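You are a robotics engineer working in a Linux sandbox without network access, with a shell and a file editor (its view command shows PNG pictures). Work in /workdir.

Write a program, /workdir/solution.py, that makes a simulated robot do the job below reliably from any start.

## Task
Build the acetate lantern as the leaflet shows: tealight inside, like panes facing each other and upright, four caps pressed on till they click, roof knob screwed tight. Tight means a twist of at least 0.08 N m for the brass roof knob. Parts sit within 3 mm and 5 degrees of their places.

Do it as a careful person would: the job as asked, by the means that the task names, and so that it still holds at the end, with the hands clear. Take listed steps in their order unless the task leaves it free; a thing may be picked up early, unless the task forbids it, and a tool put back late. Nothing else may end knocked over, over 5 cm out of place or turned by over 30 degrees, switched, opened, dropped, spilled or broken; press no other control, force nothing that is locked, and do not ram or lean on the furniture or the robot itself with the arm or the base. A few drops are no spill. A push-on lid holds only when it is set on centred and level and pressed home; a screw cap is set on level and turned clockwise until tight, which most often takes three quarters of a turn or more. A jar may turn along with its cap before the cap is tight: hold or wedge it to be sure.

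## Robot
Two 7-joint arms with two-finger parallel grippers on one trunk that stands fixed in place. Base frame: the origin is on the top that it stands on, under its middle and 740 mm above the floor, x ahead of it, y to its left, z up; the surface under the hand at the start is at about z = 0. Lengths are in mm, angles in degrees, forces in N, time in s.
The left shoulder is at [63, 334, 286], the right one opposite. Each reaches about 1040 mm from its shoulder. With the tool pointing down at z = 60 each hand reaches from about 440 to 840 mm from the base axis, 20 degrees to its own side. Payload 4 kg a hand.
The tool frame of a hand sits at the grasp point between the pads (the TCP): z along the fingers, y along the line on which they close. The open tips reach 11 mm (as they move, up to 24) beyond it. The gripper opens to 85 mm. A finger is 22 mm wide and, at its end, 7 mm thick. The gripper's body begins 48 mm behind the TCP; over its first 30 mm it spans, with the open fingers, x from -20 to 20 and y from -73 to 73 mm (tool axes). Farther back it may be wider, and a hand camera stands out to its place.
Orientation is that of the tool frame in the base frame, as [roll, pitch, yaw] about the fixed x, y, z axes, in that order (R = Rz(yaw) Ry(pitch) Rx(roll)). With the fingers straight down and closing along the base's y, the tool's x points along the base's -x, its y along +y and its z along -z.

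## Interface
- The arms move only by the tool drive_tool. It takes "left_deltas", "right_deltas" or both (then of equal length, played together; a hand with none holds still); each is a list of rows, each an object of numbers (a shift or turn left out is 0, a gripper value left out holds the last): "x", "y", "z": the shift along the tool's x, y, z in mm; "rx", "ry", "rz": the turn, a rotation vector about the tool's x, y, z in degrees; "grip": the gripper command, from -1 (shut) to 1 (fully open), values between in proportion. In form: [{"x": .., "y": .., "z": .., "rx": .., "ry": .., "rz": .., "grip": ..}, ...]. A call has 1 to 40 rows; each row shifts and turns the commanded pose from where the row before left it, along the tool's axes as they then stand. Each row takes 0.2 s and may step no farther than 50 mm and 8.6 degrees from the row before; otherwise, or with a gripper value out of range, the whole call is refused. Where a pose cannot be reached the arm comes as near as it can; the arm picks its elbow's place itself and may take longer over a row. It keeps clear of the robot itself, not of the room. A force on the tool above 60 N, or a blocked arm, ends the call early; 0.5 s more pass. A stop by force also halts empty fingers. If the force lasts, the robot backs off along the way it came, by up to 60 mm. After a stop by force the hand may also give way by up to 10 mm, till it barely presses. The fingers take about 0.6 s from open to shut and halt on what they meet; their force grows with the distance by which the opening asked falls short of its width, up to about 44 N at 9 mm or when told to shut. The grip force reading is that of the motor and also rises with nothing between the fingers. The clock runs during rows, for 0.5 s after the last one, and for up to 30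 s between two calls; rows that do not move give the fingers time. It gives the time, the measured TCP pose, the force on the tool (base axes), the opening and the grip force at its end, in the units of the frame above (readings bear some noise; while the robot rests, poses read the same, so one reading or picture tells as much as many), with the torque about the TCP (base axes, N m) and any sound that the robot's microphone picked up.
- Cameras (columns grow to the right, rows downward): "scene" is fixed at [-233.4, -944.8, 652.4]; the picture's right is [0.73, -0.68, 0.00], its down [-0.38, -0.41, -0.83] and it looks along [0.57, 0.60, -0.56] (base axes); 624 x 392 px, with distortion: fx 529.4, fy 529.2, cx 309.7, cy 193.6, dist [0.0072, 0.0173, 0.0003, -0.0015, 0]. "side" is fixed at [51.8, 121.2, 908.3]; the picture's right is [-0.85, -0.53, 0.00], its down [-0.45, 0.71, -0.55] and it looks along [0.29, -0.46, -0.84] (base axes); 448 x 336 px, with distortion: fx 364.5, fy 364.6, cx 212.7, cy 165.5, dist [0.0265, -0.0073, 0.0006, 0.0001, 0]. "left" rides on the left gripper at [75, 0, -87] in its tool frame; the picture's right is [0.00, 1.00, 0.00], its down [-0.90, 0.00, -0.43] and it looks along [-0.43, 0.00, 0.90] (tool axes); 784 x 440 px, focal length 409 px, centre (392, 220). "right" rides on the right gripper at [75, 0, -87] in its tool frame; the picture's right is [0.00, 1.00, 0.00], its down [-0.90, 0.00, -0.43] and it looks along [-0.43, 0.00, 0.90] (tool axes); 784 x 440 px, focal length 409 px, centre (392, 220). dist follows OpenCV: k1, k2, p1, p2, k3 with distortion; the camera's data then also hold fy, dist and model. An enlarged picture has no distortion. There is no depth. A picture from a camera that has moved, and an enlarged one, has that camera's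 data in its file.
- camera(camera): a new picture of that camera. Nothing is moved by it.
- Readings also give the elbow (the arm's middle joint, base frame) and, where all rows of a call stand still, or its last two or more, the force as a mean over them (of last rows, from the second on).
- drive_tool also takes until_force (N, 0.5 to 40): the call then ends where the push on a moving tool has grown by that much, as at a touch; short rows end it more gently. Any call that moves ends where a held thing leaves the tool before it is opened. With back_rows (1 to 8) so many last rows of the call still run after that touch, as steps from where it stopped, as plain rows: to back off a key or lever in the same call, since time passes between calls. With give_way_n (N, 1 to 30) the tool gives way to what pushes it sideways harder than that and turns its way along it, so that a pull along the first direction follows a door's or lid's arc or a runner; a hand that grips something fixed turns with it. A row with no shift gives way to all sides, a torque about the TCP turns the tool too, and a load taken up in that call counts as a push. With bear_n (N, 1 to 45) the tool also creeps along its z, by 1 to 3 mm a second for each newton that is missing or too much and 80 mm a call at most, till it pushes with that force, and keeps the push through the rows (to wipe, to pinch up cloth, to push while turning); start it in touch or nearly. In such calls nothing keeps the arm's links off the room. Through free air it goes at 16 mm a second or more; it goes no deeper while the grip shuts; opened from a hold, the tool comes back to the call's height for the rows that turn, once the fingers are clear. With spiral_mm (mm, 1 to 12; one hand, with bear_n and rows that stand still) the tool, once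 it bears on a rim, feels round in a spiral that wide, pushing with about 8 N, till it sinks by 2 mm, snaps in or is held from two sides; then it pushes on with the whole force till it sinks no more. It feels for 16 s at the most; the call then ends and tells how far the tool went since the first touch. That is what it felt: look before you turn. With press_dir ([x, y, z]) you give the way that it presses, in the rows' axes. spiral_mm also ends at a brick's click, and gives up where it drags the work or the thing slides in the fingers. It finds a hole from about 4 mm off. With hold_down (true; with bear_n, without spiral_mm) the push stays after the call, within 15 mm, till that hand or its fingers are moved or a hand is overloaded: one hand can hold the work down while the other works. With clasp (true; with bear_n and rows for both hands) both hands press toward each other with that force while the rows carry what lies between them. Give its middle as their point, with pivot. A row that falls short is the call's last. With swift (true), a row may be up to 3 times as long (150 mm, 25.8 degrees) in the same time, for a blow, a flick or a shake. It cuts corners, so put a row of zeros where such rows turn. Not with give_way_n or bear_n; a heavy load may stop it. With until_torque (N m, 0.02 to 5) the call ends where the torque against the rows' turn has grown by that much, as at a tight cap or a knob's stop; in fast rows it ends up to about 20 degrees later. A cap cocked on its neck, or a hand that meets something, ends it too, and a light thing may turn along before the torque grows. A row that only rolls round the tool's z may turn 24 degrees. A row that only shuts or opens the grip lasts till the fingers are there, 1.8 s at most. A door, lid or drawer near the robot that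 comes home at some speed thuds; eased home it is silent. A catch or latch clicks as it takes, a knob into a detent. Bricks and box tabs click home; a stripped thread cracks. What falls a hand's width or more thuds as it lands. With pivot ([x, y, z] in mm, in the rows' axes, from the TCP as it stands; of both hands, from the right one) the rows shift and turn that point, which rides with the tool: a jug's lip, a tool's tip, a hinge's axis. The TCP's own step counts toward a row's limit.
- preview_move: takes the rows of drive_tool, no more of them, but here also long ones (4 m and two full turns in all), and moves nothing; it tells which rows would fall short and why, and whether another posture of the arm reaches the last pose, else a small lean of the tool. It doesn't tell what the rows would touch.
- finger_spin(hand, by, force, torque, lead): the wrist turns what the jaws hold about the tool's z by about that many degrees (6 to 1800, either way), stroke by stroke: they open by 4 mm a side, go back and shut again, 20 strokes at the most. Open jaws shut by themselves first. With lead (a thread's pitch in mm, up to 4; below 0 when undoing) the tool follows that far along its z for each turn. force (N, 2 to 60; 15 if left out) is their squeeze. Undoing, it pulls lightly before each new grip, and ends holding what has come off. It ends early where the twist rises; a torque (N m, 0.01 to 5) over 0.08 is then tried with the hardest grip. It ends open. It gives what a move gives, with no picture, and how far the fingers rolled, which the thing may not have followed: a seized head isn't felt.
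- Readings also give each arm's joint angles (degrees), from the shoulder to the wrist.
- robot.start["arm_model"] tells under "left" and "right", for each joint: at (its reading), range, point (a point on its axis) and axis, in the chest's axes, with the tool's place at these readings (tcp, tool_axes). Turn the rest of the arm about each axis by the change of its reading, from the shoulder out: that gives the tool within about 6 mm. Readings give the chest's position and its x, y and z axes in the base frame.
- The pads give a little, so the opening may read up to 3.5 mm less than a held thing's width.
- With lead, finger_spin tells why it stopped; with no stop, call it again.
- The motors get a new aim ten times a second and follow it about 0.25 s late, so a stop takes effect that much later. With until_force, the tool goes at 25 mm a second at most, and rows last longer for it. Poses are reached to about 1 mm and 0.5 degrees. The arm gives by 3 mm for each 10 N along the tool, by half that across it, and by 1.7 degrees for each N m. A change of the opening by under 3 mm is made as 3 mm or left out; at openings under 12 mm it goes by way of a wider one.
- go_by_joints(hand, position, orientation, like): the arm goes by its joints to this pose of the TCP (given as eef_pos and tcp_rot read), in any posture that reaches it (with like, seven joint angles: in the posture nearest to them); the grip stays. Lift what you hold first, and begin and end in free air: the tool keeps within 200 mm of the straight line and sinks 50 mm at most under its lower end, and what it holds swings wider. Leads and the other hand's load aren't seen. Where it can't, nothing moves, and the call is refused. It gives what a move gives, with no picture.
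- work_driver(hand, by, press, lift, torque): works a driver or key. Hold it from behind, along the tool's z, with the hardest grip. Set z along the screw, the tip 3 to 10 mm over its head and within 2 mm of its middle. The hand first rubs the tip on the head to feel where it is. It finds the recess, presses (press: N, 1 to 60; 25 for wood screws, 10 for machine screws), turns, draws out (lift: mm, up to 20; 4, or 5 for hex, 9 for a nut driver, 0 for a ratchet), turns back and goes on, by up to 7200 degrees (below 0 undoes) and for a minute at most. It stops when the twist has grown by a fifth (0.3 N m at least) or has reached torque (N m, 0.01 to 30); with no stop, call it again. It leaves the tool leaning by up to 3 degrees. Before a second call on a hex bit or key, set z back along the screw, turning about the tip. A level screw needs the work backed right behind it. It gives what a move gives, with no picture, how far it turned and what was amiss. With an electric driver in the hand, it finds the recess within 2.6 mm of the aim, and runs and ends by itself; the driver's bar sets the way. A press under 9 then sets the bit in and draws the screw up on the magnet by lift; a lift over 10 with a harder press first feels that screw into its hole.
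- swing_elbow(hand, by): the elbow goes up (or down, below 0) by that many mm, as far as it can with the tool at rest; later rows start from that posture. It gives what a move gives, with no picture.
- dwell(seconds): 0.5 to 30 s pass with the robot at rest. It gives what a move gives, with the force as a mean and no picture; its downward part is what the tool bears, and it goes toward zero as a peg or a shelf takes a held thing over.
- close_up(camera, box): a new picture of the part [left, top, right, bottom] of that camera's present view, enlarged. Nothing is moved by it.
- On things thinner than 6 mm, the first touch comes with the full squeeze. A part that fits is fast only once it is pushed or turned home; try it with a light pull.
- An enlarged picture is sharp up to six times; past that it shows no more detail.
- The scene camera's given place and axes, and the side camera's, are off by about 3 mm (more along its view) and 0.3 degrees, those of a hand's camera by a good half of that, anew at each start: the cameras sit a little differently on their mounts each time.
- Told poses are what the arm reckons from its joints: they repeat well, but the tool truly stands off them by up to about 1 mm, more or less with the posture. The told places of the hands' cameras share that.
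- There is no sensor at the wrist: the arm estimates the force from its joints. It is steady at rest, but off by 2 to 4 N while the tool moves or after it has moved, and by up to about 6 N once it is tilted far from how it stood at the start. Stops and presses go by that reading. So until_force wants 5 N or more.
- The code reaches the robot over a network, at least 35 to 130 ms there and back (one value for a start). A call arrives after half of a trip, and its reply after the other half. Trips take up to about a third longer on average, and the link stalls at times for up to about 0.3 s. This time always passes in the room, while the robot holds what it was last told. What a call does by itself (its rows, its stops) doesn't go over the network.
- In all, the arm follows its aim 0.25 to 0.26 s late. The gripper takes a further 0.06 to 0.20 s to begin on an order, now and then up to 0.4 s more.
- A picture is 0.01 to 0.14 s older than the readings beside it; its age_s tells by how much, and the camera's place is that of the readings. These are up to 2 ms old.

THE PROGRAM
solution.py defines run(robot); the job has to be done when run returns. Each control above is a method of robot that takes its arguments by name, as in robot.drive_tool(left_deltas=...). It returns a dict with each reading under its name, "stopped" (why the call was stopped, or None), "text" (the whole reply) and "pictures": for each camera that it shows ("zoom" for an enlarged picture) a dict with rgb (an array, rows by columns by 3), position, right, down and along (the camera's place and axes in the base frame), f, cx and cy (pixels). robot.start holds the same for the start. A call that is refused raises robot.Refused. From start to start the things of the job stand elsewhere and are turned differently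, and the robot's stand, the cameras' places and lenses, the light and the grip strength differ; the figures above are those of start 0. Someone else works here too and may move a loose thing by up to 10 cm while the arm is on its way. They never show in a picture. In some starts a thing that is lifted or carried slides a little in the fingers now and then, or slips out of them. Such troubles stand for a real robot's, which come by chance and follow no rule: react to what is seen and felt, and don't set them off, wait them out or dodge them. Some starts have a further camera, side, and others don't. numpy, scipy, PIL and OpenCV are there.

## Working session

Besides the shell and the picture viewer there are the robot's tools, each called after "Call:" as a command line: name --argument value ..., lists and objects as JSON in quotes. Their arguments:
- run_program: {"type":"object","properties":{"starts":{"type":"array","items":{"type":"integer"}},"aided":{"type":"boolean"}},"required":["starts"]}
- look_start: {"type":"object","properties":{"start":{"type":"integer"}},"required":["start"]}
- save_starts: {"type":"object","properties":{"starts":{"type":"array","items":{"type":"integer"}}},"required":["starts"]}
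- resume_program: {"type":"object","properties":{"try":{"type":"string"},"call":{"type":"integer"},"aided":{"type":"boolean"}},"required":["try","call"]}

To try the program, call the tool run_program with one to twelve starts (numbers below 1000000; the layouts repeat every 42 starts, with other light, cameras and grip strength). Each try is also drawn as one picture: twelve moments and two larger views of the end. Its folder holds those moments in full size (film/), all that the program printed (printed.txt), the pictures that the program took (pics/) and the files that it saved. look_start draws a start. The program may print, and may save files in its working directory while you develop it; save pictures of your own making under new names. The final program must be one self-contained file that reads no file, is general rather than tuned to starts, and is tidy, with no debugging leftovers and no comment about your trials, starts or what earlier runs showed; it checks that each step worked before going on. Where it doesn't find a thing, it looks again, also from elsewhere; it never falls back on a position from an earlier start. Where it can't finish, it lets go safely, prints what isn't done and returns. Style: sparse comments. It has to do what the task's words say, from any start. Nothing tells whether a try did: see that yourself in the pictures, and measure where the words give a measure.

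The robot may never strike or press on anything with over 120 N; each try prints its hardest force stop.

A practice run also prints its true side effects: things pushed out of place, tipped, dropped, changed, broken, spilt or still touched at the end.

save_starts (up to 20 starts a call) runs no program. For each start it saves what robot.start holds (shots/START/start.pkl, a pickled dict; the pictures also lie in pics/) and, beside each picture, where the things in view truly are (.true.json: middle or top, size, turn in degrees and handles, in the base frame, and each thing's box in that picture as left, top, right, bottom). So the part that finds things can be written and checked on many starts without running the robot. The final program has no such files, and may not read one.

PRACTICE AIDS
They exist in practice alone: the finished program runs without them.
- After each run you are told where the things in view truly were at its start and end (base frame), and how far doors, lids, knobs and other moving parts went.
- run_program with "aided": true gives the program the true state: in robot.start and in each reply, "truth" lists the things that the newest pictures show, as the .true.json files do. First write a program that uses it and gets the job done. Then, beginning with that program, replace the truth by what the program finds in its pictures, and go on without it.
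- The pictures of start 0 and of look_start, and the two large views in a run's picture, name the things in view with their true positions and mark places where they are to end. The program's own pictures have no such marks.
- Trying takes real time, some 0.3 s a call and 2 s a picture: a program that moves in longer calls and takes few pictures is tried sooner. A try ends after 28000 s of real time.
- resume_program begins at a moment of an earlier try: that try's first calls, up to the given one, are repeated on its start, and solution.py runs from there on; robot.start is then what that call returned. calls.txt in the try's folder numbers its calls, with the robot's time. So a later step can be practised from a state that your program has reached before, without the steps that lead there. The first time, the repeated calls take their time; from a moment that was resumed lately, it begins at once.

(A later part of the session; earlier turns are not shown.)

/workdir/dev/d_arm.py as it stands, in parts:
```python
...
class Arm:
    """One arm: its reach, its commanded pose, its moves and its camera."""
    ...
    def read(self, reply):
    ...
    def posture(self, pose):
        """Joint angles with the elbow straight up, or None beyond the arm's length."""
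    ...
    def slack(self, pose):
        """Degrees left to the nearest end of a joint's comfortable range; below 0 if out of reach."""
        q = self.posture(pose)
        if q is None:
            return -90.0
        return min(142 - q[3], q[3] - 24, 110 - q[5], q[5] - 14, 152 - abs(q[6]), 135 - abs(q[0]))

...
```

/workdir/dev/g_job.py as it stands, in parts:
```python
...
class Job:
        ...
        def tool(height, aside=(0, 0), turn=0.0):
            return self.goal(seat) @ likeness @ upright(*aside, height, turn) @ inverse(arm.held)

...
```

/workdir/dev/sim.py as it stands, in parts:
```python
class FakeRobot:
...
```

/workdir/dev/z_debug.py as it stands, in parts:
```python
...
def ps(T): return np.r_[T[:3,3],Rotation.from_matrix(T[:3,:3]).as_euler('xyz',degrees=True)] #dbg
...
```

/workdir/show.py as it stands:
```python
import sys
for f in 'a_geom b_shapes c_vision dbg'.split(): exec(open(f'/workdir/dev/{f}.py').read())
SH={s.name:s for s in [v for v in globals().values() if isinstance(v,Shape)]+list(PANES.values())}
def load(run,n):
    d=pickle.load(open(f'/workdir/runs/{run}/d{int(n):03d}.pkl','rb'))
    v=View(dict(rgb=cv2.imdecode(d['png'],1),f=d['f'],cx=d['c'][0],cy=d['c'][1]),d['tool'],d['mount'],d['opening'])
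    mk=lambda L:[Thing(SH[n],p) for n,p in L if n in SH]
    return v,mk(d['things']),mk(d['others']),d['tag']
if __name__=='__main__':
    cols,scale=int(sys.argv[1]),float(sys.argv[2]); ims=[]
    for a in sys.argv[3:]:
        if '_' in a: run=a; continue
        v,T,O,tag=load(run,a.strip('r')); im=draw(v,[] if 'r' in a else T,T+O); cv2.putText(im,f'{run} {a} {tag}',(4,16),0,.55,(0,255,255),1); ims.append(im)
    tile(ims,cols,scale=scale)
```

View /tmp/m.png

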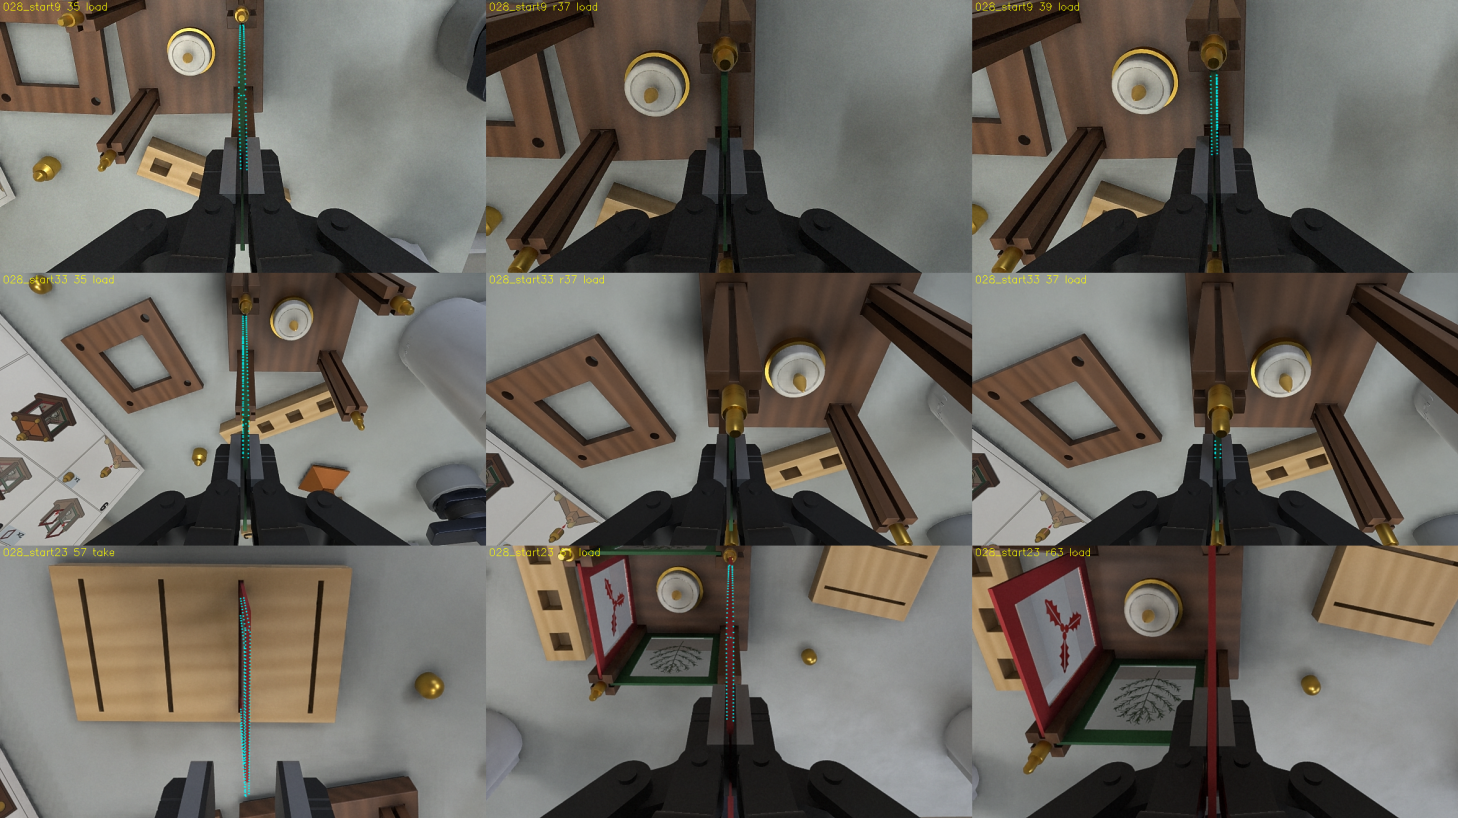

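```bash
cd /workdir && for s in 15 30; do echo "--- $s"; grep -v "cand" runs/028_start$s/log.txt | awk '/^==/{buf=""} {buf=buf"\n"$0} /does not go in/{print buf; exit}' | head -19 | cut -c1-150 | grep -v "guide" ; done; echo; grep -h "take .* pane" runs/028_start*/log.txt | awk '{print $5,$6,$7,$8,$10}' | tr '\n' ';'; echo; grep -h "load .* pane" runs/028_start{0,4,24,33}/log.txt | awk '{print $5,$6,$8}' | tr '\n' ';'; echo; grep -v cand runs/028_start30/log.txt | head -12 | cut -c1-150
```

```text
--- 15

== pane 4 left 0 5.00 [0.00 0.00 1.00] t 466.20
  70 take red pane 0.72 0.79 [-0.89 -3.40 0.16 -4.33 -0.04 -2.18] [0.96 0.86 0.70 0.69 0.61]
grip 1.90 err [0.16 0.43 0.08 -0.10 0.00 -0.40] [0.30 2.00 0.50] t 479.00
  71 lantern base 0.62 [0.51 0.62 0.06 -0.00 0.00 -0.29]
  74 load red pane 0.99 [1.24 -0.09 0.24 -0.12 -0.09 -0.00] [0.99] t 488.30
  75 near post 0.45 [0.02 0.01 -0.00 -0.00 0.00 0.05]
sight [1.88 0.60 110.85 -0.12 -0.29 -0.11]
poise [0.74 0.31 105.25 -0.12 -0.29 -0.11] [1.00 2.30 -0.40]
enter False [-0.08 0.28 96.84 -0.02 0.20 -0.11] [-1.20 2.00 -0.90]
seat True [-0.08 1.34 14.34 0.08 0.20 -0.11] [0.90 1.60 1.30]
  76 load red pane 1.00 [0.42 0.04 0.22 -0.00 0.00 -0.04] [1.00] t 498.00
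  77 near post 0.91 [-0.02 0.25 0.00 0.00 -0.00 0.06]
sight [-0.36 0.87 20.66 -0.02 0.21 -0.21]
enter False [-0.36 0.87 20.66 -0.02 0.21 -0.21] [1.00 2.40 0.10]
seat True [0.82 1.45 14.86 0.28 0.11 -0.21] [1.80 1.90 -0.40]
  78 load red pane 1.00 [0.15 0.05 0.31 -0.00 -0.02 -0.06] [1.00] t 501.60
--- 30

== pane 4 right 15 6.90 [0.00 0.00 1.00] t 504.20
  65 take red pane 0.94 0.96 [-0.61 3.39 -0.10 2.74 0.00 -0.34] [1.23 1.02 0.95 0.93 0.93]
grip 2.00 err [0.24 -0.16 0.56 0.01 -0.00 0.02] [-0.90 -0.50 0.20] t 518.10
  66 lantern base 0.87 [0.19 0.32 -0.04 0.00 0.00 0.03]
  69 load red pane 0.95 [0.58 -0.20 0.12 0.05 -0.07 0.30] [0.95] t 529.40
  70 near post 0.94 [-0.38 0.29 0.00 -0.00 -0.00 -0.05]
sight [0.93 -0.15 109.56 -0.05 0.03 0.28]
poise [0.31 0.48 104.36 -0.05 0.13 0.28] [-0.70 2.10 1.20]
enter False [0.18 0.15 96.26 -0.05 0.03 -0.22] [-0.20 1.40 0.20]
seat True [1.45 0.68 4.35 0.14 -0.27 -0.27] [-0.20 1.00 1.90]
  71 load red pane 0.00 [0.00 -0.00 0.00 0.00 0.00 0.00] [0.00 -0.06 -0.06 -0.06 -0.06 -0.06 -0.06 -0.06 -0.06] t 539.00
  72 near post 0.90 [-0.16 0.17 -0.00 -0.00 0.00 -0.07]
sight [1.41 0.63 10.25 0.14 -0.27 -0.20]
enter False [1.41 0.63 10.25 0.14 -0.27 -0.20] [-0.10 1.10 0.20]
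seat True [1.29 0.71 4.35 0.24 -0.27 -0.12] [-0.50 1.70 2.50]
  73 load red pane 0.00 [0.00 -0.00 0.00 0.00 0.00 -0.00] [0.00 -0.06 -0.06 -0.06 -0.06 -0.06 -0.06 -0.06 -0.06] t 543.50

0.99 0.96 [0.80 2.02 2.38;0.93 0.94 [0.42 3.46 2.40;0.96 0.90 [-2.81 3.12 2.25;0.94 0.88 [0.05 2.66 3.31;0.84 0.79 [-9.19 -1.87 -1.87;0.83 0.49 [3.13 -8.59 -2.32;0.66 0.67 [-0.70 3.31 3.46;0.71 0.75 [-1.25 -2.93 -4.07;0.72 0.79 [-0.89 -3.40 -4.33;0.95 0.96 [-0.28 -2.31 -2.36;0.95 0.96 [-0.57 1.38 2.15;0.88 0.96 [-0.91 -2.52 -2.47;0.85 0.85 [-6.97 2.15 2.22;0.93 0.96 [-0.13 3.45 2.32;0.97 0.94 [0.51 3.45 2.37;0.96 0.89 [0.59 3.07 2.44;0.93 0.95 [-0.85 3.51 2.40;1.00 0.96 [-1.21 3.04 2.42;0.96 0.96 [-0.57 3.41 2.46;0.97 0.93 [-0.67 3.48 2.77;0.94 0.96 [-0.61 3.39 2.74;0.93 0.48 [-0.05 3.37 1.22;0.96 0.96 [0.00 3.55 2.34;0.85 0.94 [-0.30 4.31 2.61;0.94 0.93 [-0.70 4.07 2.53;0.89 0.96 [0.06 4.47 3.04;0.91 0.94 [-1.42 -2.31 -2.22;0.96 0.94 [-0.06 2.65 2.22;0.87 0.96 [-1.70 -2.36 -2.37;0.88 0.95 [0.65 1.47 2.19;0.95 0.96 [-0.04 2.49 2.35;0.96 0.96 [-0.46 3.41 2.47;
0.96 [0.71 0.01;0.98 [0.73 -0.46;0.90 [1.97 0.26;0.92 [0.11 0.95;0.96 [0.33 0.08;0.91 [0.45 0.07;0.99 [0.32 0.26;0.99 [0.01 0.47;0.99 [-0.09 0.05;0.97 [0.76 -0.08;0.00 [0.00 0.00;0.98 [1.23 -0.08;0.99 [1.05 -0.04;0.97 [0.64 -0.01;0.92 [0.00 0.02;0.93 [0.00 0.02;0.93 [0.01 0.06;0.93 [0.01 0.08;0.92 [0.00 0.02;0.92 [0.01 0.03;0.93 [0.01 0.07;0.97 [0.32 -0.18;0.70 [0.01 -2.34;1.00 [0.63 -0.25;0.98 [0.53 -0.02;0.97 [0.71 -0.02;
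STOCK missing [] []
   places [13.71 -15.71 -42.17 25.00 20.74 -34.69 -28.67 0.00 13.90 -34.69 -28.67 25.00 inf -8.73 -23.43 0.00 15.73 42.17 -15.71 0.00 16.03 4.16 -24.6
== slide base [253.32 -346.99 -0.00 -0.00 -0.00 80.43] [292.29 -369.49 -0.00 -0.00 0.00 105.43] left -15
MISS left [-1.98 -0.24 4.34 0.02 -0.20 -0.07] [77.60 51.00 17.10 53.20 -23.00 65.50 39.00]
  1 take base 0.99 0.86 [0.77 -0.12 0.19 0.00 -0.00 -0.00] [1.25]
grip 44.50 err [-0.18 0.04 -0.77 -0.06 0.10 0.22] [1.20 0.60 1.50] t 96.00
  2 lantern base 1.00 [-1.28 0.09 0.44 0.00 0.00 -2.50]
TROUBLE the base does not slide
   lantern [257.27 -350.18 0.14 -0.17 -0.51 -97.45] 0.99
   lantern [257.27 -350.18 0.14 -0.16 -0.51 -97.45] 0.99
STOCK missing [] []
   places [12.95 17.25 41.56 25.00 18.08 35.72 27.37 -0.00 15.47 -3.24 24.79 25.00 16.13 -41.56 17.25 -0.00 14.93 9.59 23.09 25.00 18.13 -41.56 17.25 
```

```bash
cd /workdir && for s in 0 4 9 15 17 23 24 30 33; do echo -n "$s: "; grep -v cand runs/028_start$s/log.txt | awk '/^==/{n=split($0,a," "); name=$2; for(i=1;i<=n;i++) if(a[i]=="left"||a[i]=="right") {arm=substr(a[i],1,1) a[i+1]}; first=1; ld=""} / load /{if(ld==""){s=$0; sub(/^[^\[]*\[/,"",s); split(s,b," "); ld=b[3]}} /^seat/{if(first){printf "%s/%s ld%.0f h%.1f; ", substr(name,1,4),arm,ld,$5; first=0}}'; echo; done
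```

```text
0: teal/r15 ld-2 h-0.5; post/l-22 ld-2 h-1.4; post/r22 ld-1 h-0.1; post/l-15 ld-1 h10.7; post/r15 ld-1 h0.1; pane/r8 ld0 h0.9; pane/r30 ld-0 h0.6; pane/r22 ld0 h0.8; pane/r15 ld1 h0.3; top/r0 ld-1 h0.4; cap/r15 ld-2 h2.3; cap/r8 ld-2 h8.4; cap/r8 ld-2 h8.2; 
4: teal/l15 ld-2 h-0.9; post/l8 ld-1 h0.2; post/l0 ld-1 h-0.2; post/r0 ld-1 h10.9; post/r0 ld-3 h-0.2; pane/r0 ld0 h1.3; pane/l0 ld0 h0.6; pane/r0 ld0 h0.8; pane/l0 ld0 h1.3; top/l0 ld-1 h-0.5; cap/l-15 ld-2 h0.9; cap/r8 ld-2 h6.7; 
9: teal/r15 ld-2 h-1.1; post/l0 ld-1 h0.2; post/r0 ld-1 h0.1; post/r0 ld-1 h-0.4; post/r0 ld-1 h-0.2; pane/l0 ld0 h21.7; pane/l0 ld0 h1.3; 
15: teal/l8 ld-1 h-0.9; post/r0 ld-1 h-0.4; post/r0 ld-1 h0.0; post/r0 ld-1 h0.2; post/r0 ld-2 h0.5; pane/r0 ld0 h42.2; pane/l0 ld0 h0.8; pane/l0 ld0 h0.2; pane/l0 ld0 h14.3; top/r0 ld-1 h26.0; 
17: teal/r30 ld-1 h-0.5; 
23: teal/r8 ld-2 h-0.3; post/r0 ld-1 h0.4; post/r0 ld-1 h10.8; post/r0 ld-1 h0.0; post/r0 ld-1 h-0.4; pane/r0 ld0 h0.9; pane/l0 ld0 h0.1; pane/r0 ld0 h0.3; pane/l0 ld0 h51.8; 
24: teal/r15 ld-2 h-0.7; post/l-15 ld-1 h0.6; post/r22 ld-1 h-0.0; post/r30 ld-0 h0.5; post/r15 ld-3 h0.8; pane/r0 ld0 h2.1; pane/r30 ld-0 h7.8; pane/r15 ld-0 h1.2; pane/r15 ld-0 h1.8; top/r8 ld-1 h-0.6; cap/r22 ld-1 h2.5; cap/r15 ld-2 h3.4; cap/r0 ld-3 h8.7; cap/r8 ld-2 h4.5; roof/r22 ld-0 h2.0; knob/r0 ld0 h7.8; 
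30: teal/r22 ld-1 h-0.4; post/r15 ld-1 h11.0; post/l-15 ld-0 h11.3; post/l-15 ld-1 h0.0; post/r8 ld-1 h0.5; pane/r8 ld0 h1.7; pane/r22 ld0 h1.8; pane/r22 ld0 h2.0; pane/r15 ld0 h4.3; 
33: teal/l-22 ld-1 h0.1; post/l-15 ld-1 h0.0; post/r22 ld-1 h-0.6; post/r30 ld-1 h0.1; post/r15 ld-1 h0.0; pane/r15 ld-0 h4.1; pane/r30 ld-0 h0.9; pane/r22 ld-0 h0.7; pane/r15 ld-0 h0.6; top/r15 ld-2 h0.0; cap/r22 ld-2 h8.3; cap/r8 ld-2 h7.4; cap/r15 ld-2 h6.9; cap/r30 ld-1 h2.3; roof/r22 ld-1 h1.2; knob/r0 ld-0 h7.3; 
```

```bash
cd /workdir && for s in 9 16 24; do echo "--- $s"; grep -v cand runs/028_start$s/log.txt | grep -B3 -A7 "^SLIP" | grep -v "   lantern\|sight\|poise\|MISS" | cut -c1-220; done; grep "cand" runs/028_start16/log.txt | tail -8
```

```text
--- 9
  53 guide post 0.93 [0.26 -0.64 -0.00 -0.07 -0.03 -2.12]
HEARD heard: thud t 365.10
STOP stopped in row 2 (left hand): the held thing left the tool; the commanded pose is now the measured one
SLIP green pane [247.81 -2.60 152.19] t 365.10 width 0.00
TROUBLE the green pane slipped out of the left hand
STOCK missing [('green pane', 1)] []
--- 16
grip 18.00 err [-0.91 -0.18 -0.56 0.10 0.10 0.18] [-0.30 0.00 0.50] t 140.80
  10 lantern base 0.99 [0.97 -1.64 0.10 0.00 -0.00 0.02]
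STOP stopped in row 5 (right hand): the held thing left the tool; the commanded pose is now the measured one
SLIP post [241.44 31.58 36.30] t 150.70 width 0.00
TROUBLE the post slipped out of the right hand
STOCK missing [('post', 1)] []
--- 24
grip 36.90 err [0.62 0.25 -0.06 0.10 0.00 -0.00] [0.10 1.50 0.40] t 77.40
HEARD heard: thud t 80.80
STOP stopped in row 9 (right hand): the held thing left the tool; the commanded pose is now the measured one
SLIP tealight [267.00 -158.04 164.49] t 80.80 width 0.00
TROUBLE the tealight slipped out of the right hand
STOCK missing [] []
== tealight right 22 9.10 [0.00 0.00 1.00] t 113.60
--
grip 20.10 err [-0.33 0.40 -0.90 -0.03 -0.00 -0.24] [0.90 0.90 1.00] t 1002.80
HEARD heard: thud t 1006.70
STOP stopped in row 11 (right hand): the held thing left the tool; the commanded pose is now the measured one
SLIP roof [369.10 -300.46 175.50] t 1006.70 width 0.00
TROUBLE the roof slipped out of the right hand
STOCK missing [] []
== roof right 22 8.40 [0.00 0.00 1.00] t 1041.80
   cand post [549.41 -161.52 -0.00 0.00 -0.00 45.78] [0.44 0.20] 0.44 False
   cand post [231.97 71.37 0.00 -0.00 -0.00 6.61] [0.44 0.33] 0.44 False
   cand post [228.40 123.84 -0.00 -0.00 0.00 -7.87] [0.43 0.38] 0.43 False
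   cand post [230.28 88.71 0.00 -0.00 -0.00 7.03] [0.42 0.36] 0.42 True
   cand post [232.43 71.27 0.00 -0.00 -0.00 4.87] [0.41 0.33] 0.41 False
   cand post [556.84 -129.18 0.00 -0.00 0.00 -2.98] [0.40 0.38] 0.40 False
   cand post [230.72 63.46 33.49 39.04 90.00 0.00] [0.31 0.44] 0.31 False
   cand post [567.29 -774.34 8.95 94.29 90.00 0.00] [0.15 0.26] 0.15 False
```

```bash
cd /workdir && ls runs/028_start16/film | tail -3; python3 -c "
import cv2,numpy as np,glob
def last(s): return cv2.imread(sorted(glob.glob(f'runs/028_start{s}/film/*'))[-1])
ims=[cv2.imread(f'runs/028_start{s}/film.png')[600:,:640] for s in (16,9,4,15)]
cv2.imwrite('/tmp/m.png',np.vstack([np.hstack(ims[:2]),np.hstack(ims[2:])]))"
```

```text
09_186s.png
10_238s.png
11_279s.png
```

View /tmp/m.png

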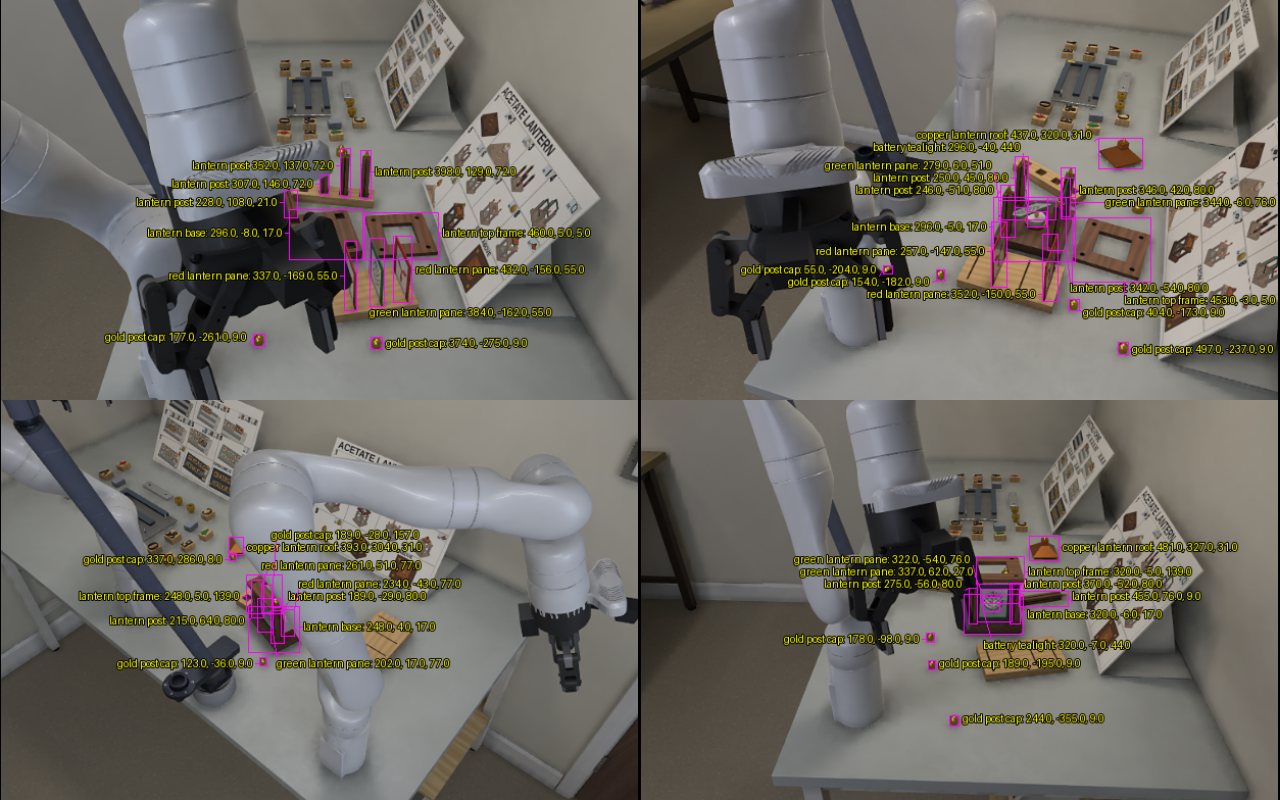

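```bash
cd /workdir && grep "^==" runs/028_start17/log.txt; tail -22 runs/028_start17/calls.txt | tr '\n' ';'; python3 - <<'EOF'
exec(open('/workdir/show.py').read().split("if __name__")[0])
for f in 'd_arm sim'.split(): exec(open(f'/workdir/dev/{f}.py').read())
def log(*a): pass
arm=Arm(FakeRobot(17),'right')
for n in (7,8,9):
    v=load('028_start17',n)[0]; print(n,ps(v.tool),arm.posture(v.tool),arm.slack(v.tool), 'wrist',(v.tool[:3,3]-arm.reach_of_hand*v.tool[:3,2]-arm.shoulder))
print(arm.upper,arm.fore,arm.reach_of_hand,arm.sense)
EOF
```

```text
== tealight right 30 9.80 [0.00 0.00 1.00] t 41.50
== post 3 right 22 8.60 [0.00 0.00 1.00] t 100.10
49 99.0 s drive_tool;50 100.1 s dwell;51 100.3 s close_up;52 103.4 s drive_tool;53 104.6 s dwell;54 104.7 s close_up;55 105.6 s drive_tool;56 106.6 s drive_tool;57 107.4 s drive_tool;58 110.9 s drive_tool;59 112.1 s drive_tool;60 113.3 s drive_tool;61 117.0 s drive_tool;62 118.2 s dwell;63 118.3 s close_up;64 121.1 s drive_tool;65 122.8 s drive_tool;66 124.0 s dwell;67 124.1 s camera;68 126.0 s drive_tool;69 127.5 s drive_tool;70 130.9 s drive_tool;7 [ 308.2 -231.8  184.5 -179.6   22.5   11.2] [-18.07  20.72   0.   110.91  -3.2   70.71   5.3 ] 31.091773331459322 wrist [364.9  119.09 184.83]
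8 [ 221.5 -467.8  268.8  179.8   21.5  -61.1] [ 47.42   5.95   0.   112.01  -4.81  83.05  12.17] 26.952788072198757 wrist [ 217.37 -236.58  271.16]
9 [ 223.7 -469.   152.3  179.7   21.4  -61.6] [ 47.34  17.65   0.   123.9   -5.65  59.44  10.43] 18.100048954161736 wrist [ 218.94 -237.57  154.86]
420.83948246332585 314.3443494004624 309.50008077543373 -1.0
```

```bash
cd /workdir; ls; wc -l dev/*.py solution.py; cat mk.sh; ls runs | tail -20
```

```text
dev
mk.sh
mont.py
pics
plot_layouts.py
runs
shots
show.py
solution.py
start0
truth_tab.py
   100 dev/a_geom.py
   230 dev/b_shapes.py
    28 dev/base0.py
    33 dev/base1.py
   205 dev/c2_find.py
   152 dev/c_vision.py
   181 dev/d_arm.py
    21 dev/dbg.py
    39 dev/dims.py
   229 dev/f_plan.py
   485 dev/g_job.py
    10 dev/sim.py
    26 dev/t0.py
    14 dev/t1.py
    17 dev/t10.py
    24 dev/t11.py
    35 dev/t12.py
    22 dev/t13.py
    18 dev/t14.py
    30 dev/t15.py
     4 dev/t16.py
     8 dev/t2.py
    15 dev/t3.py
     8 dev/t4.py
    17 dev/t5.py
     9 dev/t6.py
    11 dev/t7.py
    30 dev/t8.py
    15 dev/t9.py
    18 dev/y_stub.py
    16 dev/z_debug.py
  1598 solution.py
  3648 total
cd /workdir; cat dev/a_geom.py dev/b_shapes.py dev/c_vision.py $(ls dev/c2_*.py 2>/dev/null) dev/d_arm.py dev/f_plan.py dev/g_job.py dev/z_debug.py "$@" > solution.py; cd /tmp && python3 -c "exec(open('/workdir/solution.py').read())"
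023_start15
023_start16
023_start2
024_start0
024_start15
024_start3
024_start30
025_start3
026_start3
027_start3
028_start0
028_start15
028_start16
028_start17
028_start23
028_start24
028_start30
028_start33
028_start4
028_start9
```

```bash
cd /workdir; cat dev/a_geom.py dev/b_shapes.py
```

```text
"""Builds the acetate lantern: tealight, posts, panes, top frame, caps, roof and knob.

Lengths are in mm and angles in degrees; poses are 4 x 4 matrices in the base frame.
"""
import collections
import functools
import itertools
import re

import cv2
import numpy as np
from scipy.optimize import linear_sum_assignment
from scipy.spatial.transform import Rotation

UP = np.array([0.0, 0.0, 1.0])


class Trouble(Exception):
    """A step went wrong; it may be tried again."""


# ---------------------------------------------------------------- geometry

def rigid(shift=(0, 0, 0), turn=(0, 0, 0)):
    pose = np.eye(4)
    pose[:3, :3] = Rotation.from_rotvec(turn, degrees=True).as_matrix()
    pose[:3, 3] = shift
    return pose


def upright(x, y, z=0.0, yaw=0.0):
    return rigid((x, y, z), (0, 0, yaw))


def tool_pose(point, yaw, lean=0.0):
    """Fingers down, the camera towards yaw; a positive lean lowers the camera's side."""
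    return upright(*point, yaw) @ rigid(turn=(0, lean, 0)) @ rigid(turn=(180, 0, 0))


def levelled(pose, z=None):
    return upright(*pose[:2, 3], pose[2, 3] if z is None else z, yaw_of(pose))


def raised(pose, by):
    return shifted(pose, UP * by)


def at_height(pose, z):
    return raised(pose, z - pose[2, 3])


def shifted(pose, by):
    return rigid(by) @ pose


def inverse(pose):
    return np.linalg.inv(pose)


def carry(pose, points):
    return np.asarray(points, float) @ pose[:3, :3].T + pose[:3, 3]


def turn_of(pose):
    return Rotation.from_matrix(pose[:3, :3]).as_rotvec(degrees=True)


def yaw_of(pose):
    return np.degrees(np.arctan2(pose[1, 0], pose[0, 0]))


def lean_of(pose):
    return -np.degrees(np.arcsin(pose[2, 0]))


def tilt_of(pose):
    return np.degrees(np.arccos(min(1.0, abs(pose[2, 2]))))


def wrap(angle, period=360.0):
    return (angle + period / 2) % period - period / 2


def norm(vector):
    return np.linalg.norm(vector, axis=-1)


def apart(a, b):
    """Level distance between two poses."""
    return norm(a[:2, 3] - b[:2, 3])


def blend(a, b, share):
    return shifted(a @ rigid(turn=turn_of(inverse(a) @ b) * share), (b - a)[:3, 3] * share)


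def between(a, b, step=45.0, turn=8.0):
    """Evenly spaced poses that lead from a to b."""
    count = max(1, int(np.ceil(max(norm((b - a)[:3, 3]) / step, norm(turn_of(inverse(a) @ b)) / turn))))
    return [blend(a, b, i / count) for i in range(1, count + 1)]


# ---------------------------------------------------------------- shapes

class Solid:
    """A convex body, given as a stack of polygons."""

    def __init__(self, rings):
        rings = np.array(rings, float)
        levels, sides = rings.shape[:2]
        ahead = np.roll(rings, -1, axis=1)
        walls = np.cross(ahead[:-1] - rings[:-1], rings[1:] - rings[:-1]).reshape(-1, 3)
        self.normals = np.vstack([walls / norm(walls)[:, None], -UP, UP])
        self.offsets = (self.normals * np.vstack([rings[:-1].reshape(-1, 3), rings[0, 0], rings[-1, 0]])).sum(1)
        wall = np.arange(len(walls)).reshape(levels - 1, sides)
        below = np.vstack([np.full(sides, len(walls)), wall])
        above = np.vstack([wall, np.full(sides, len(walls) + 1)])
        self.edges = np.vstack([np.stack([rings, ahead], 2).reshape(-1, 2, 3),
                                np.stack([rings[:-1], rings[1:]], 2).reshape(-1, 2, 3)])
        self.faces = np.c_[np.r_[below.ravel(), wall.ravel()], np.r_[above.ravel(), np.roll(wall, 1, 1).ravel()]]
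        self.sharp = (self.normals[self.faces[:, 0]] * self.normals[self.faces[:, 1]]).sum(1) < 0.5
        self.corners = rings.reshape(-1, 3)

    def outline(self, eye):
        facing = (self.normals @ eye > self.offsets)[self.faces]
        return self.edges[(facing[:, 0] != facing[:, 1]) | (self.sharp & facing[:, 0])]

    def distance(self, points):
        return (points @ self.normals.T - self.offsets).max(-1)

    def hides(self, points, eye, margin):
        near = points @ self.normals.T - self.offsets - margin
        far = self.normals @ eye - self.offsets - margin
        cut = near / np.where(near == far, 1e-9, near - far)
        enter = np.where(near > 0, np.where(far > 0, 2.0, cut), 0.0).max(1)
        leave = np.where((near <= 0) & (far > 0), cut, 1.0).min(1)
        return enter < leave

    def skin(self, spacing):
        """Points along the edges."""
        points = np.vstack([np.linspace(a, b, int(norm(b - a) / spacing) + 2) for a, b in self.edges])
        return points[np.unique(np.round(points * 2 / spacing), axis=0, return_index=True)[1]]


def rectangle(xs, ys, z):
    (x0, x1), (y0, y1) = sorted(xs), sorted(ys)
    return [(x0, y0, z), (x1, y0, z), (x1, y1, z), (x0, y1, z)]


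def square(half, z, x=0.0, y=0.0):
    return rectangle((x - half, x + half), (y - half, y + half), z)


def circle(radius, z, x=0.0, y=0.0, sides=24):
    angles = np.linspace(0, 2 * np.pi, sides, endpoint=False)
    return np.c_[x + radius * np.cos(angles), y + radius * np.sin(angles), np.full(sides, z)]


def box(xs, ys, zs):
    return Solid([rectangle(xs, ys, z) for z in sorted(zs)])


def prism(*profile):
    return Solid([square(half, z) for half, z in profile])


def turned(*profile, sides=24):
    return Solid([circle(radius, z, sides=sides) for radius, z in profile])


def loop(polygon):
    polygon = np.array(polygon, float)
    return np.stack([polygon, np.roll(polygon, -1, 0)], 1)


def quarters(points):
    return [carry(upright(0, 0, 0, yaw), points) for yaw in (0, 90, 180, 270)]


class Shape:
    """Solids that fill a part, with the edges by which a camera knows it."""

    def __init__(self, name, solids, marks=(), drawn=None, painted=None, colour=None, symmetry=None, hold=None,
                 falls=()):
        self.name, self.solids, self.colour, self.symmetry, self.hold = name, solids, colour, symmetry, hold
        self.drawn = solids if drawn is None else drawn
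        self.falls = falls          # the tilts at which it can lie
        self.marks = np.vstack([np.zeros((0, 2, 3)), *marks])
        self.corners = np.vstack([solid.corners for solid in solids])
        self.skin = np.vstack([solid.skin(8.0) for solid in solids])
        self.height = self.corners[:, 2].max()
        self.radius = norm(self.corners[:, :2]).max()
        samples = np.random.default_rng(0).uniform(self.corners.min(0), self.corners.max(0), (500, 3))
        self.core = samples[np.min([solid.distance(samples) for solid in painted or solids], axis=0) < 0][:200]

    def lying(self, tilt):
        """The pose in which it lies at that tilt on z = 0, with its waist over the origin."""
        pose = rigid(turn=(0, tilt, 0)) @ upright(0, 0, -self.hold.waist)
        return raised(pose, -carry(pose, self.corners)[:, 2].min())

    def outline(self, eye):
        return np.vstack([self.marks] + [solid.outline(eye) for solid in self.drawn])


# how a part is gripped: its width there, the opening for the way down, the height of the finger tips,
# the height at which it is gripped when it has fallen over, and how far the grip is from its axis
Hold = collections.namedtuple("Hold", "width opening tips waist offset", defaults=[0.0, 0.0])


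class Thing:
    def __init__(self, shape, pose):
        self.shape, self.pose = shape, pose

    @property
    def place(self):
        return self.pose[:3, 3]

    @property
    def middle(self):
        return carry(self.pose, UP * self.shape.height / 2)

    @property
    def corners(self):
        return carry(self.pose, self.shape.corners)

    @property
    def fallen(self):
        return bool(self.pose[2, 2] < 0.9)

    def distance(self, points):
        local = carry(inverse(self.pose), points)
        return np.min([solid.distance(local) for solid in self.shape.solids], axis=0)

    def hides(self, points, eye, margin):
        back = inverse(self.pose)
        local, eye = carry(back, points), carry(back, eye)
        return np.any([solid.hides(local, eye, margin) for solid in self.shape.solids], axis=0)


PITCH = 48.0            # posts and panes stand this far from the lantern's middle
DECK = 25.0             # top of the base
SOCKET = 12.0           # depth of a post's socket
POST_LENGTH = 114.0     # without its pin
EAVES = DECK - SOCKET + POST_LENGTH
CORNERS = np.array(quarters((PITCH, PITCH, 0)))

BASE = Shape("base", [prism((67.8, 5), (67.8, DECK)), turned((22.3, DECK), (22.3, 32.3))],
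             [loop(circle(19.8, 32.3))] + [loop(square(9.7, DECK, x, y)) for x, y, _ in CORNERS],
             colour="brown", symmetry=90, hold=Hold(44.6, 58, 26.5))
TEALIGHT = Shape("tealight", [turned((18, 0), (19, 1), (19, 18.8), (18, 20)),
                              turned((3.2, 20), (4.6, 24.5), (3.2, 31), (0.7, 36), sides=12)],
                 colour="white", hold=Hold(38, 52, 9.5, 10), falls=(90, 140))
POST = Shape("post", [prism((8.95, 0), (8.95, POST_LENGTH)), turned((3.92, POST_LENGTH), (3.92, 125), sides=16),
                      turned((2.6, 125), (2.6, 131.5), (1.6, 133), sides=16)],
             quarters([((8.95, y, SOCKET), (8.95, y, POST_LENGTH)) for y in (-1.55, 1.55)]
                      + [((8.95, y, POST_LENGTH), (5, y, POST_LENGTH)) for y in (-1.55, 1.55)]),
             colour="brown", symmetry=90, hold=Hold(18, 32, 78, 85), falls=(90,))
PANE_BARS = [((-42.25, 42.25), zs) for zs in ((0, 11), (90, 101))] + [((31.3 * s, 42.25 * s), (0, 101)) for s in (-1, 1)]
PANES = {colour: Shape(colour + " pane", [box((-42.25, 42.25), (-0.95, 0.95), (0, 101))],
                       [loop([(x, y, z) for x, z in ((-31.3, 11), (31.3, 11), (31.3, 90), (-31.3, 90))])
                        for y in (-0.95, 0.95)],
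                       painted=[box(xs, (-0.95, 0.95), zs) for xs, zs in PANE_BARS],
                       colour=colour, symmetry=180, hold=Hold(2, 20, 68)) for colour in ("green", "red")}
FRAME = Shape("top frame", [box((-64, 64), (33, 64), (0, 10)), box((-64, 64), (-64, -33), (0, 10)),
                            box((33, 64), (-64, 64), (0, 10)), box((-64, -33), (-64, 64), (0, 10))],
              [loop(square(33, z)) for z in (0, 10)] + [loop(circle(5, 10, x, y, 12)) for x, y, _ in CORNERS],
              drawn=[prism((64, 0), (64, 10))], colour="brown", symmetry=90, hold=Hold(31, 45, 1.5, offset=48.5))
CAP = Shape("cap", [turned((8.5, 0.3), (8.5, 10), (7.7, 13), (5.3, 15.6), (2, 17))],
            [loop(circle(4, 0.3, sides=12))], colour="gold", hold=Hold(17, 29, 2, 7), falls=(90, 125, 160))
ROOF = Shape("roof", [prism((37, 7), (37, 10), (11, 34)), prism((32, 0), (32, 7)), prism((9.7, 34), (9.7, 49.8)),
                      turned((3, 49.8), (3, 59.8), (2.2, 60.6), sides=12)],
             quarters([((37, 37, 10), (11, 11, 34)), ((37, -37, 10), (37, 37, 10))]),
             colour="copper", symmetry=90, hold=Hold(20, 33, 36, 8.5), falls=(124,))
KNOB = Shape("knob", [turned((12.8, 0.3), (12.8, 16.3), (6.5, 20)),
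                      turned((6.5, 20), (7.3, 24), (6.3, 26), (2, 30), sides=16)],
             [loop(circle(3.3, 0.3, sides=12))], colour="gold", hold=Hold(25.2, 39, 3, 9), falls=(90, 125))
POST_RACK = Shape("post rack", [box((-91.6, 91.6), (-21.8, 21.8), (0, 21.7))], colour="pine", symmetry=180)
PANE_RACK = Shape("pane rack", [box((-89.8, 89.8), (-50.9, 50.9), (0, 20))], colour="pine", symmetry=180)
TOPS = {BASE: DECK, FRAME: 10.0, POST_RACK: 21.7, PANE_RACK: 20.0}
RACKS = {POST_RACK: ([POST], [upright(x, 0, 6) for x in (-69, -23, 23, 69)]),
         PANE_RACK: (list(PANES.values()), [upright(x, 0, 5, 90) for x in (-72, -24, 24, 72)])}
ARM_BASE = Shape("arm base", [turned((58, 0), (58, 340), sides=12)])
POLE = Shape("pole", [Solid([circle(24, z, 26 - 0.26 * z, sides=8) for z in (100, 700)]),
                      box((-130, 76), (-27, 27), (85, 106)), turned((51, 0), (51, 42), (42, 58), sides=12),
                      turned((28, 58), (28, 85), sides=8)])
WALL = Shape("wall", [box((735, 900), (-900, 900), (0, 900))])


def leaflet(y0, y1):
    half = (y1 - y0) / 2
    return Thing(Shape("leaflet", [Solid([rectangle((x, 120), (-half, half), z) for x, z in ((-60, 0), (72, 280))])]),
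                 upright(600, y0 + half))


# the hand camera in the tool frame: columns are the picture's right, its down and the view
MOUNT = rigid((75.0, 0.0, -86.75)) @ rigid(turn=(0, 0, 90)) @ rigid(turn=(-25.5, 0, 0))
FOCAL, PICTURE = 409.2, np.array([784.0, 440.0])
PAD_EDGES = np.array([((9.07, 43.3, 11), (9.07, 49, 11)), ((7, 42.6, 11.57), (-7, 42.6, 11.57)),
                      ((-10.84, 42.6, 6), (-10.84, 42.6, -24)), ((11, 44.1, 8), (11, 44.1, -25)),
                      ((11, 49.2, 8), (11, 49.2, -25)), ((11, 45, -25.8), (11, 49, -25.8))])
OPEN_PADS = Shape("pads", [box((-1, 1), (-1, 1), (-90, -88))], [PAD_EDGES, PAD_EDGES * [1, -1, 1]], drawn=[])


def finger_tip(opening):
    """How far the finger tips reach beyond the TCP."""
    return np.sqrt(57.15 ** 2 - (opening / 2 - 5.4) ** 2) - 32.9


@functools.lru_cache(maxsize=None)
def fingers(opening):
    half, tip = opening / 2, finger_tip(opening)
    solids = []
    for side in (-1, 1):
        def span(inner, outer):
            return side * inner, side * outer
        solids += [box((-11, 11), span(half, half + 7), (tip - 38, tip)),
                   box((-9, 9), span(half + 7, half + 13), (tip - 38, tip - 6)),
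                   Solid([rectangle((-20, 20), span(4, max(67, half + 31)), -72),
                          rectangle((-19, 19), span(half, half + 33), tip - 45)]),
                   box((-18, 18), span(half, half + 16), (tip - 45, tip - 37))]
    return Shape("fingers", solids)


@functools.lru_cache(maxsize=None)
def hand(opening):
    return Shape("hand", fingers(opening).solids + [
        box((-20, 20), (-67, 67), (-88, -66)), box((-20, 20), (-20, 20), (-66, -48)),
        turned((39, -142), (39, -88), sides=8), turned((48, -340), (48, -142), sides=8),
        box((-58, -30), (-16, 16), (-122, -85)), box((68, 104), (-16, 16), (-116, -78)),
        box((40, 83), (-49, 49), (-176, -134))])
```

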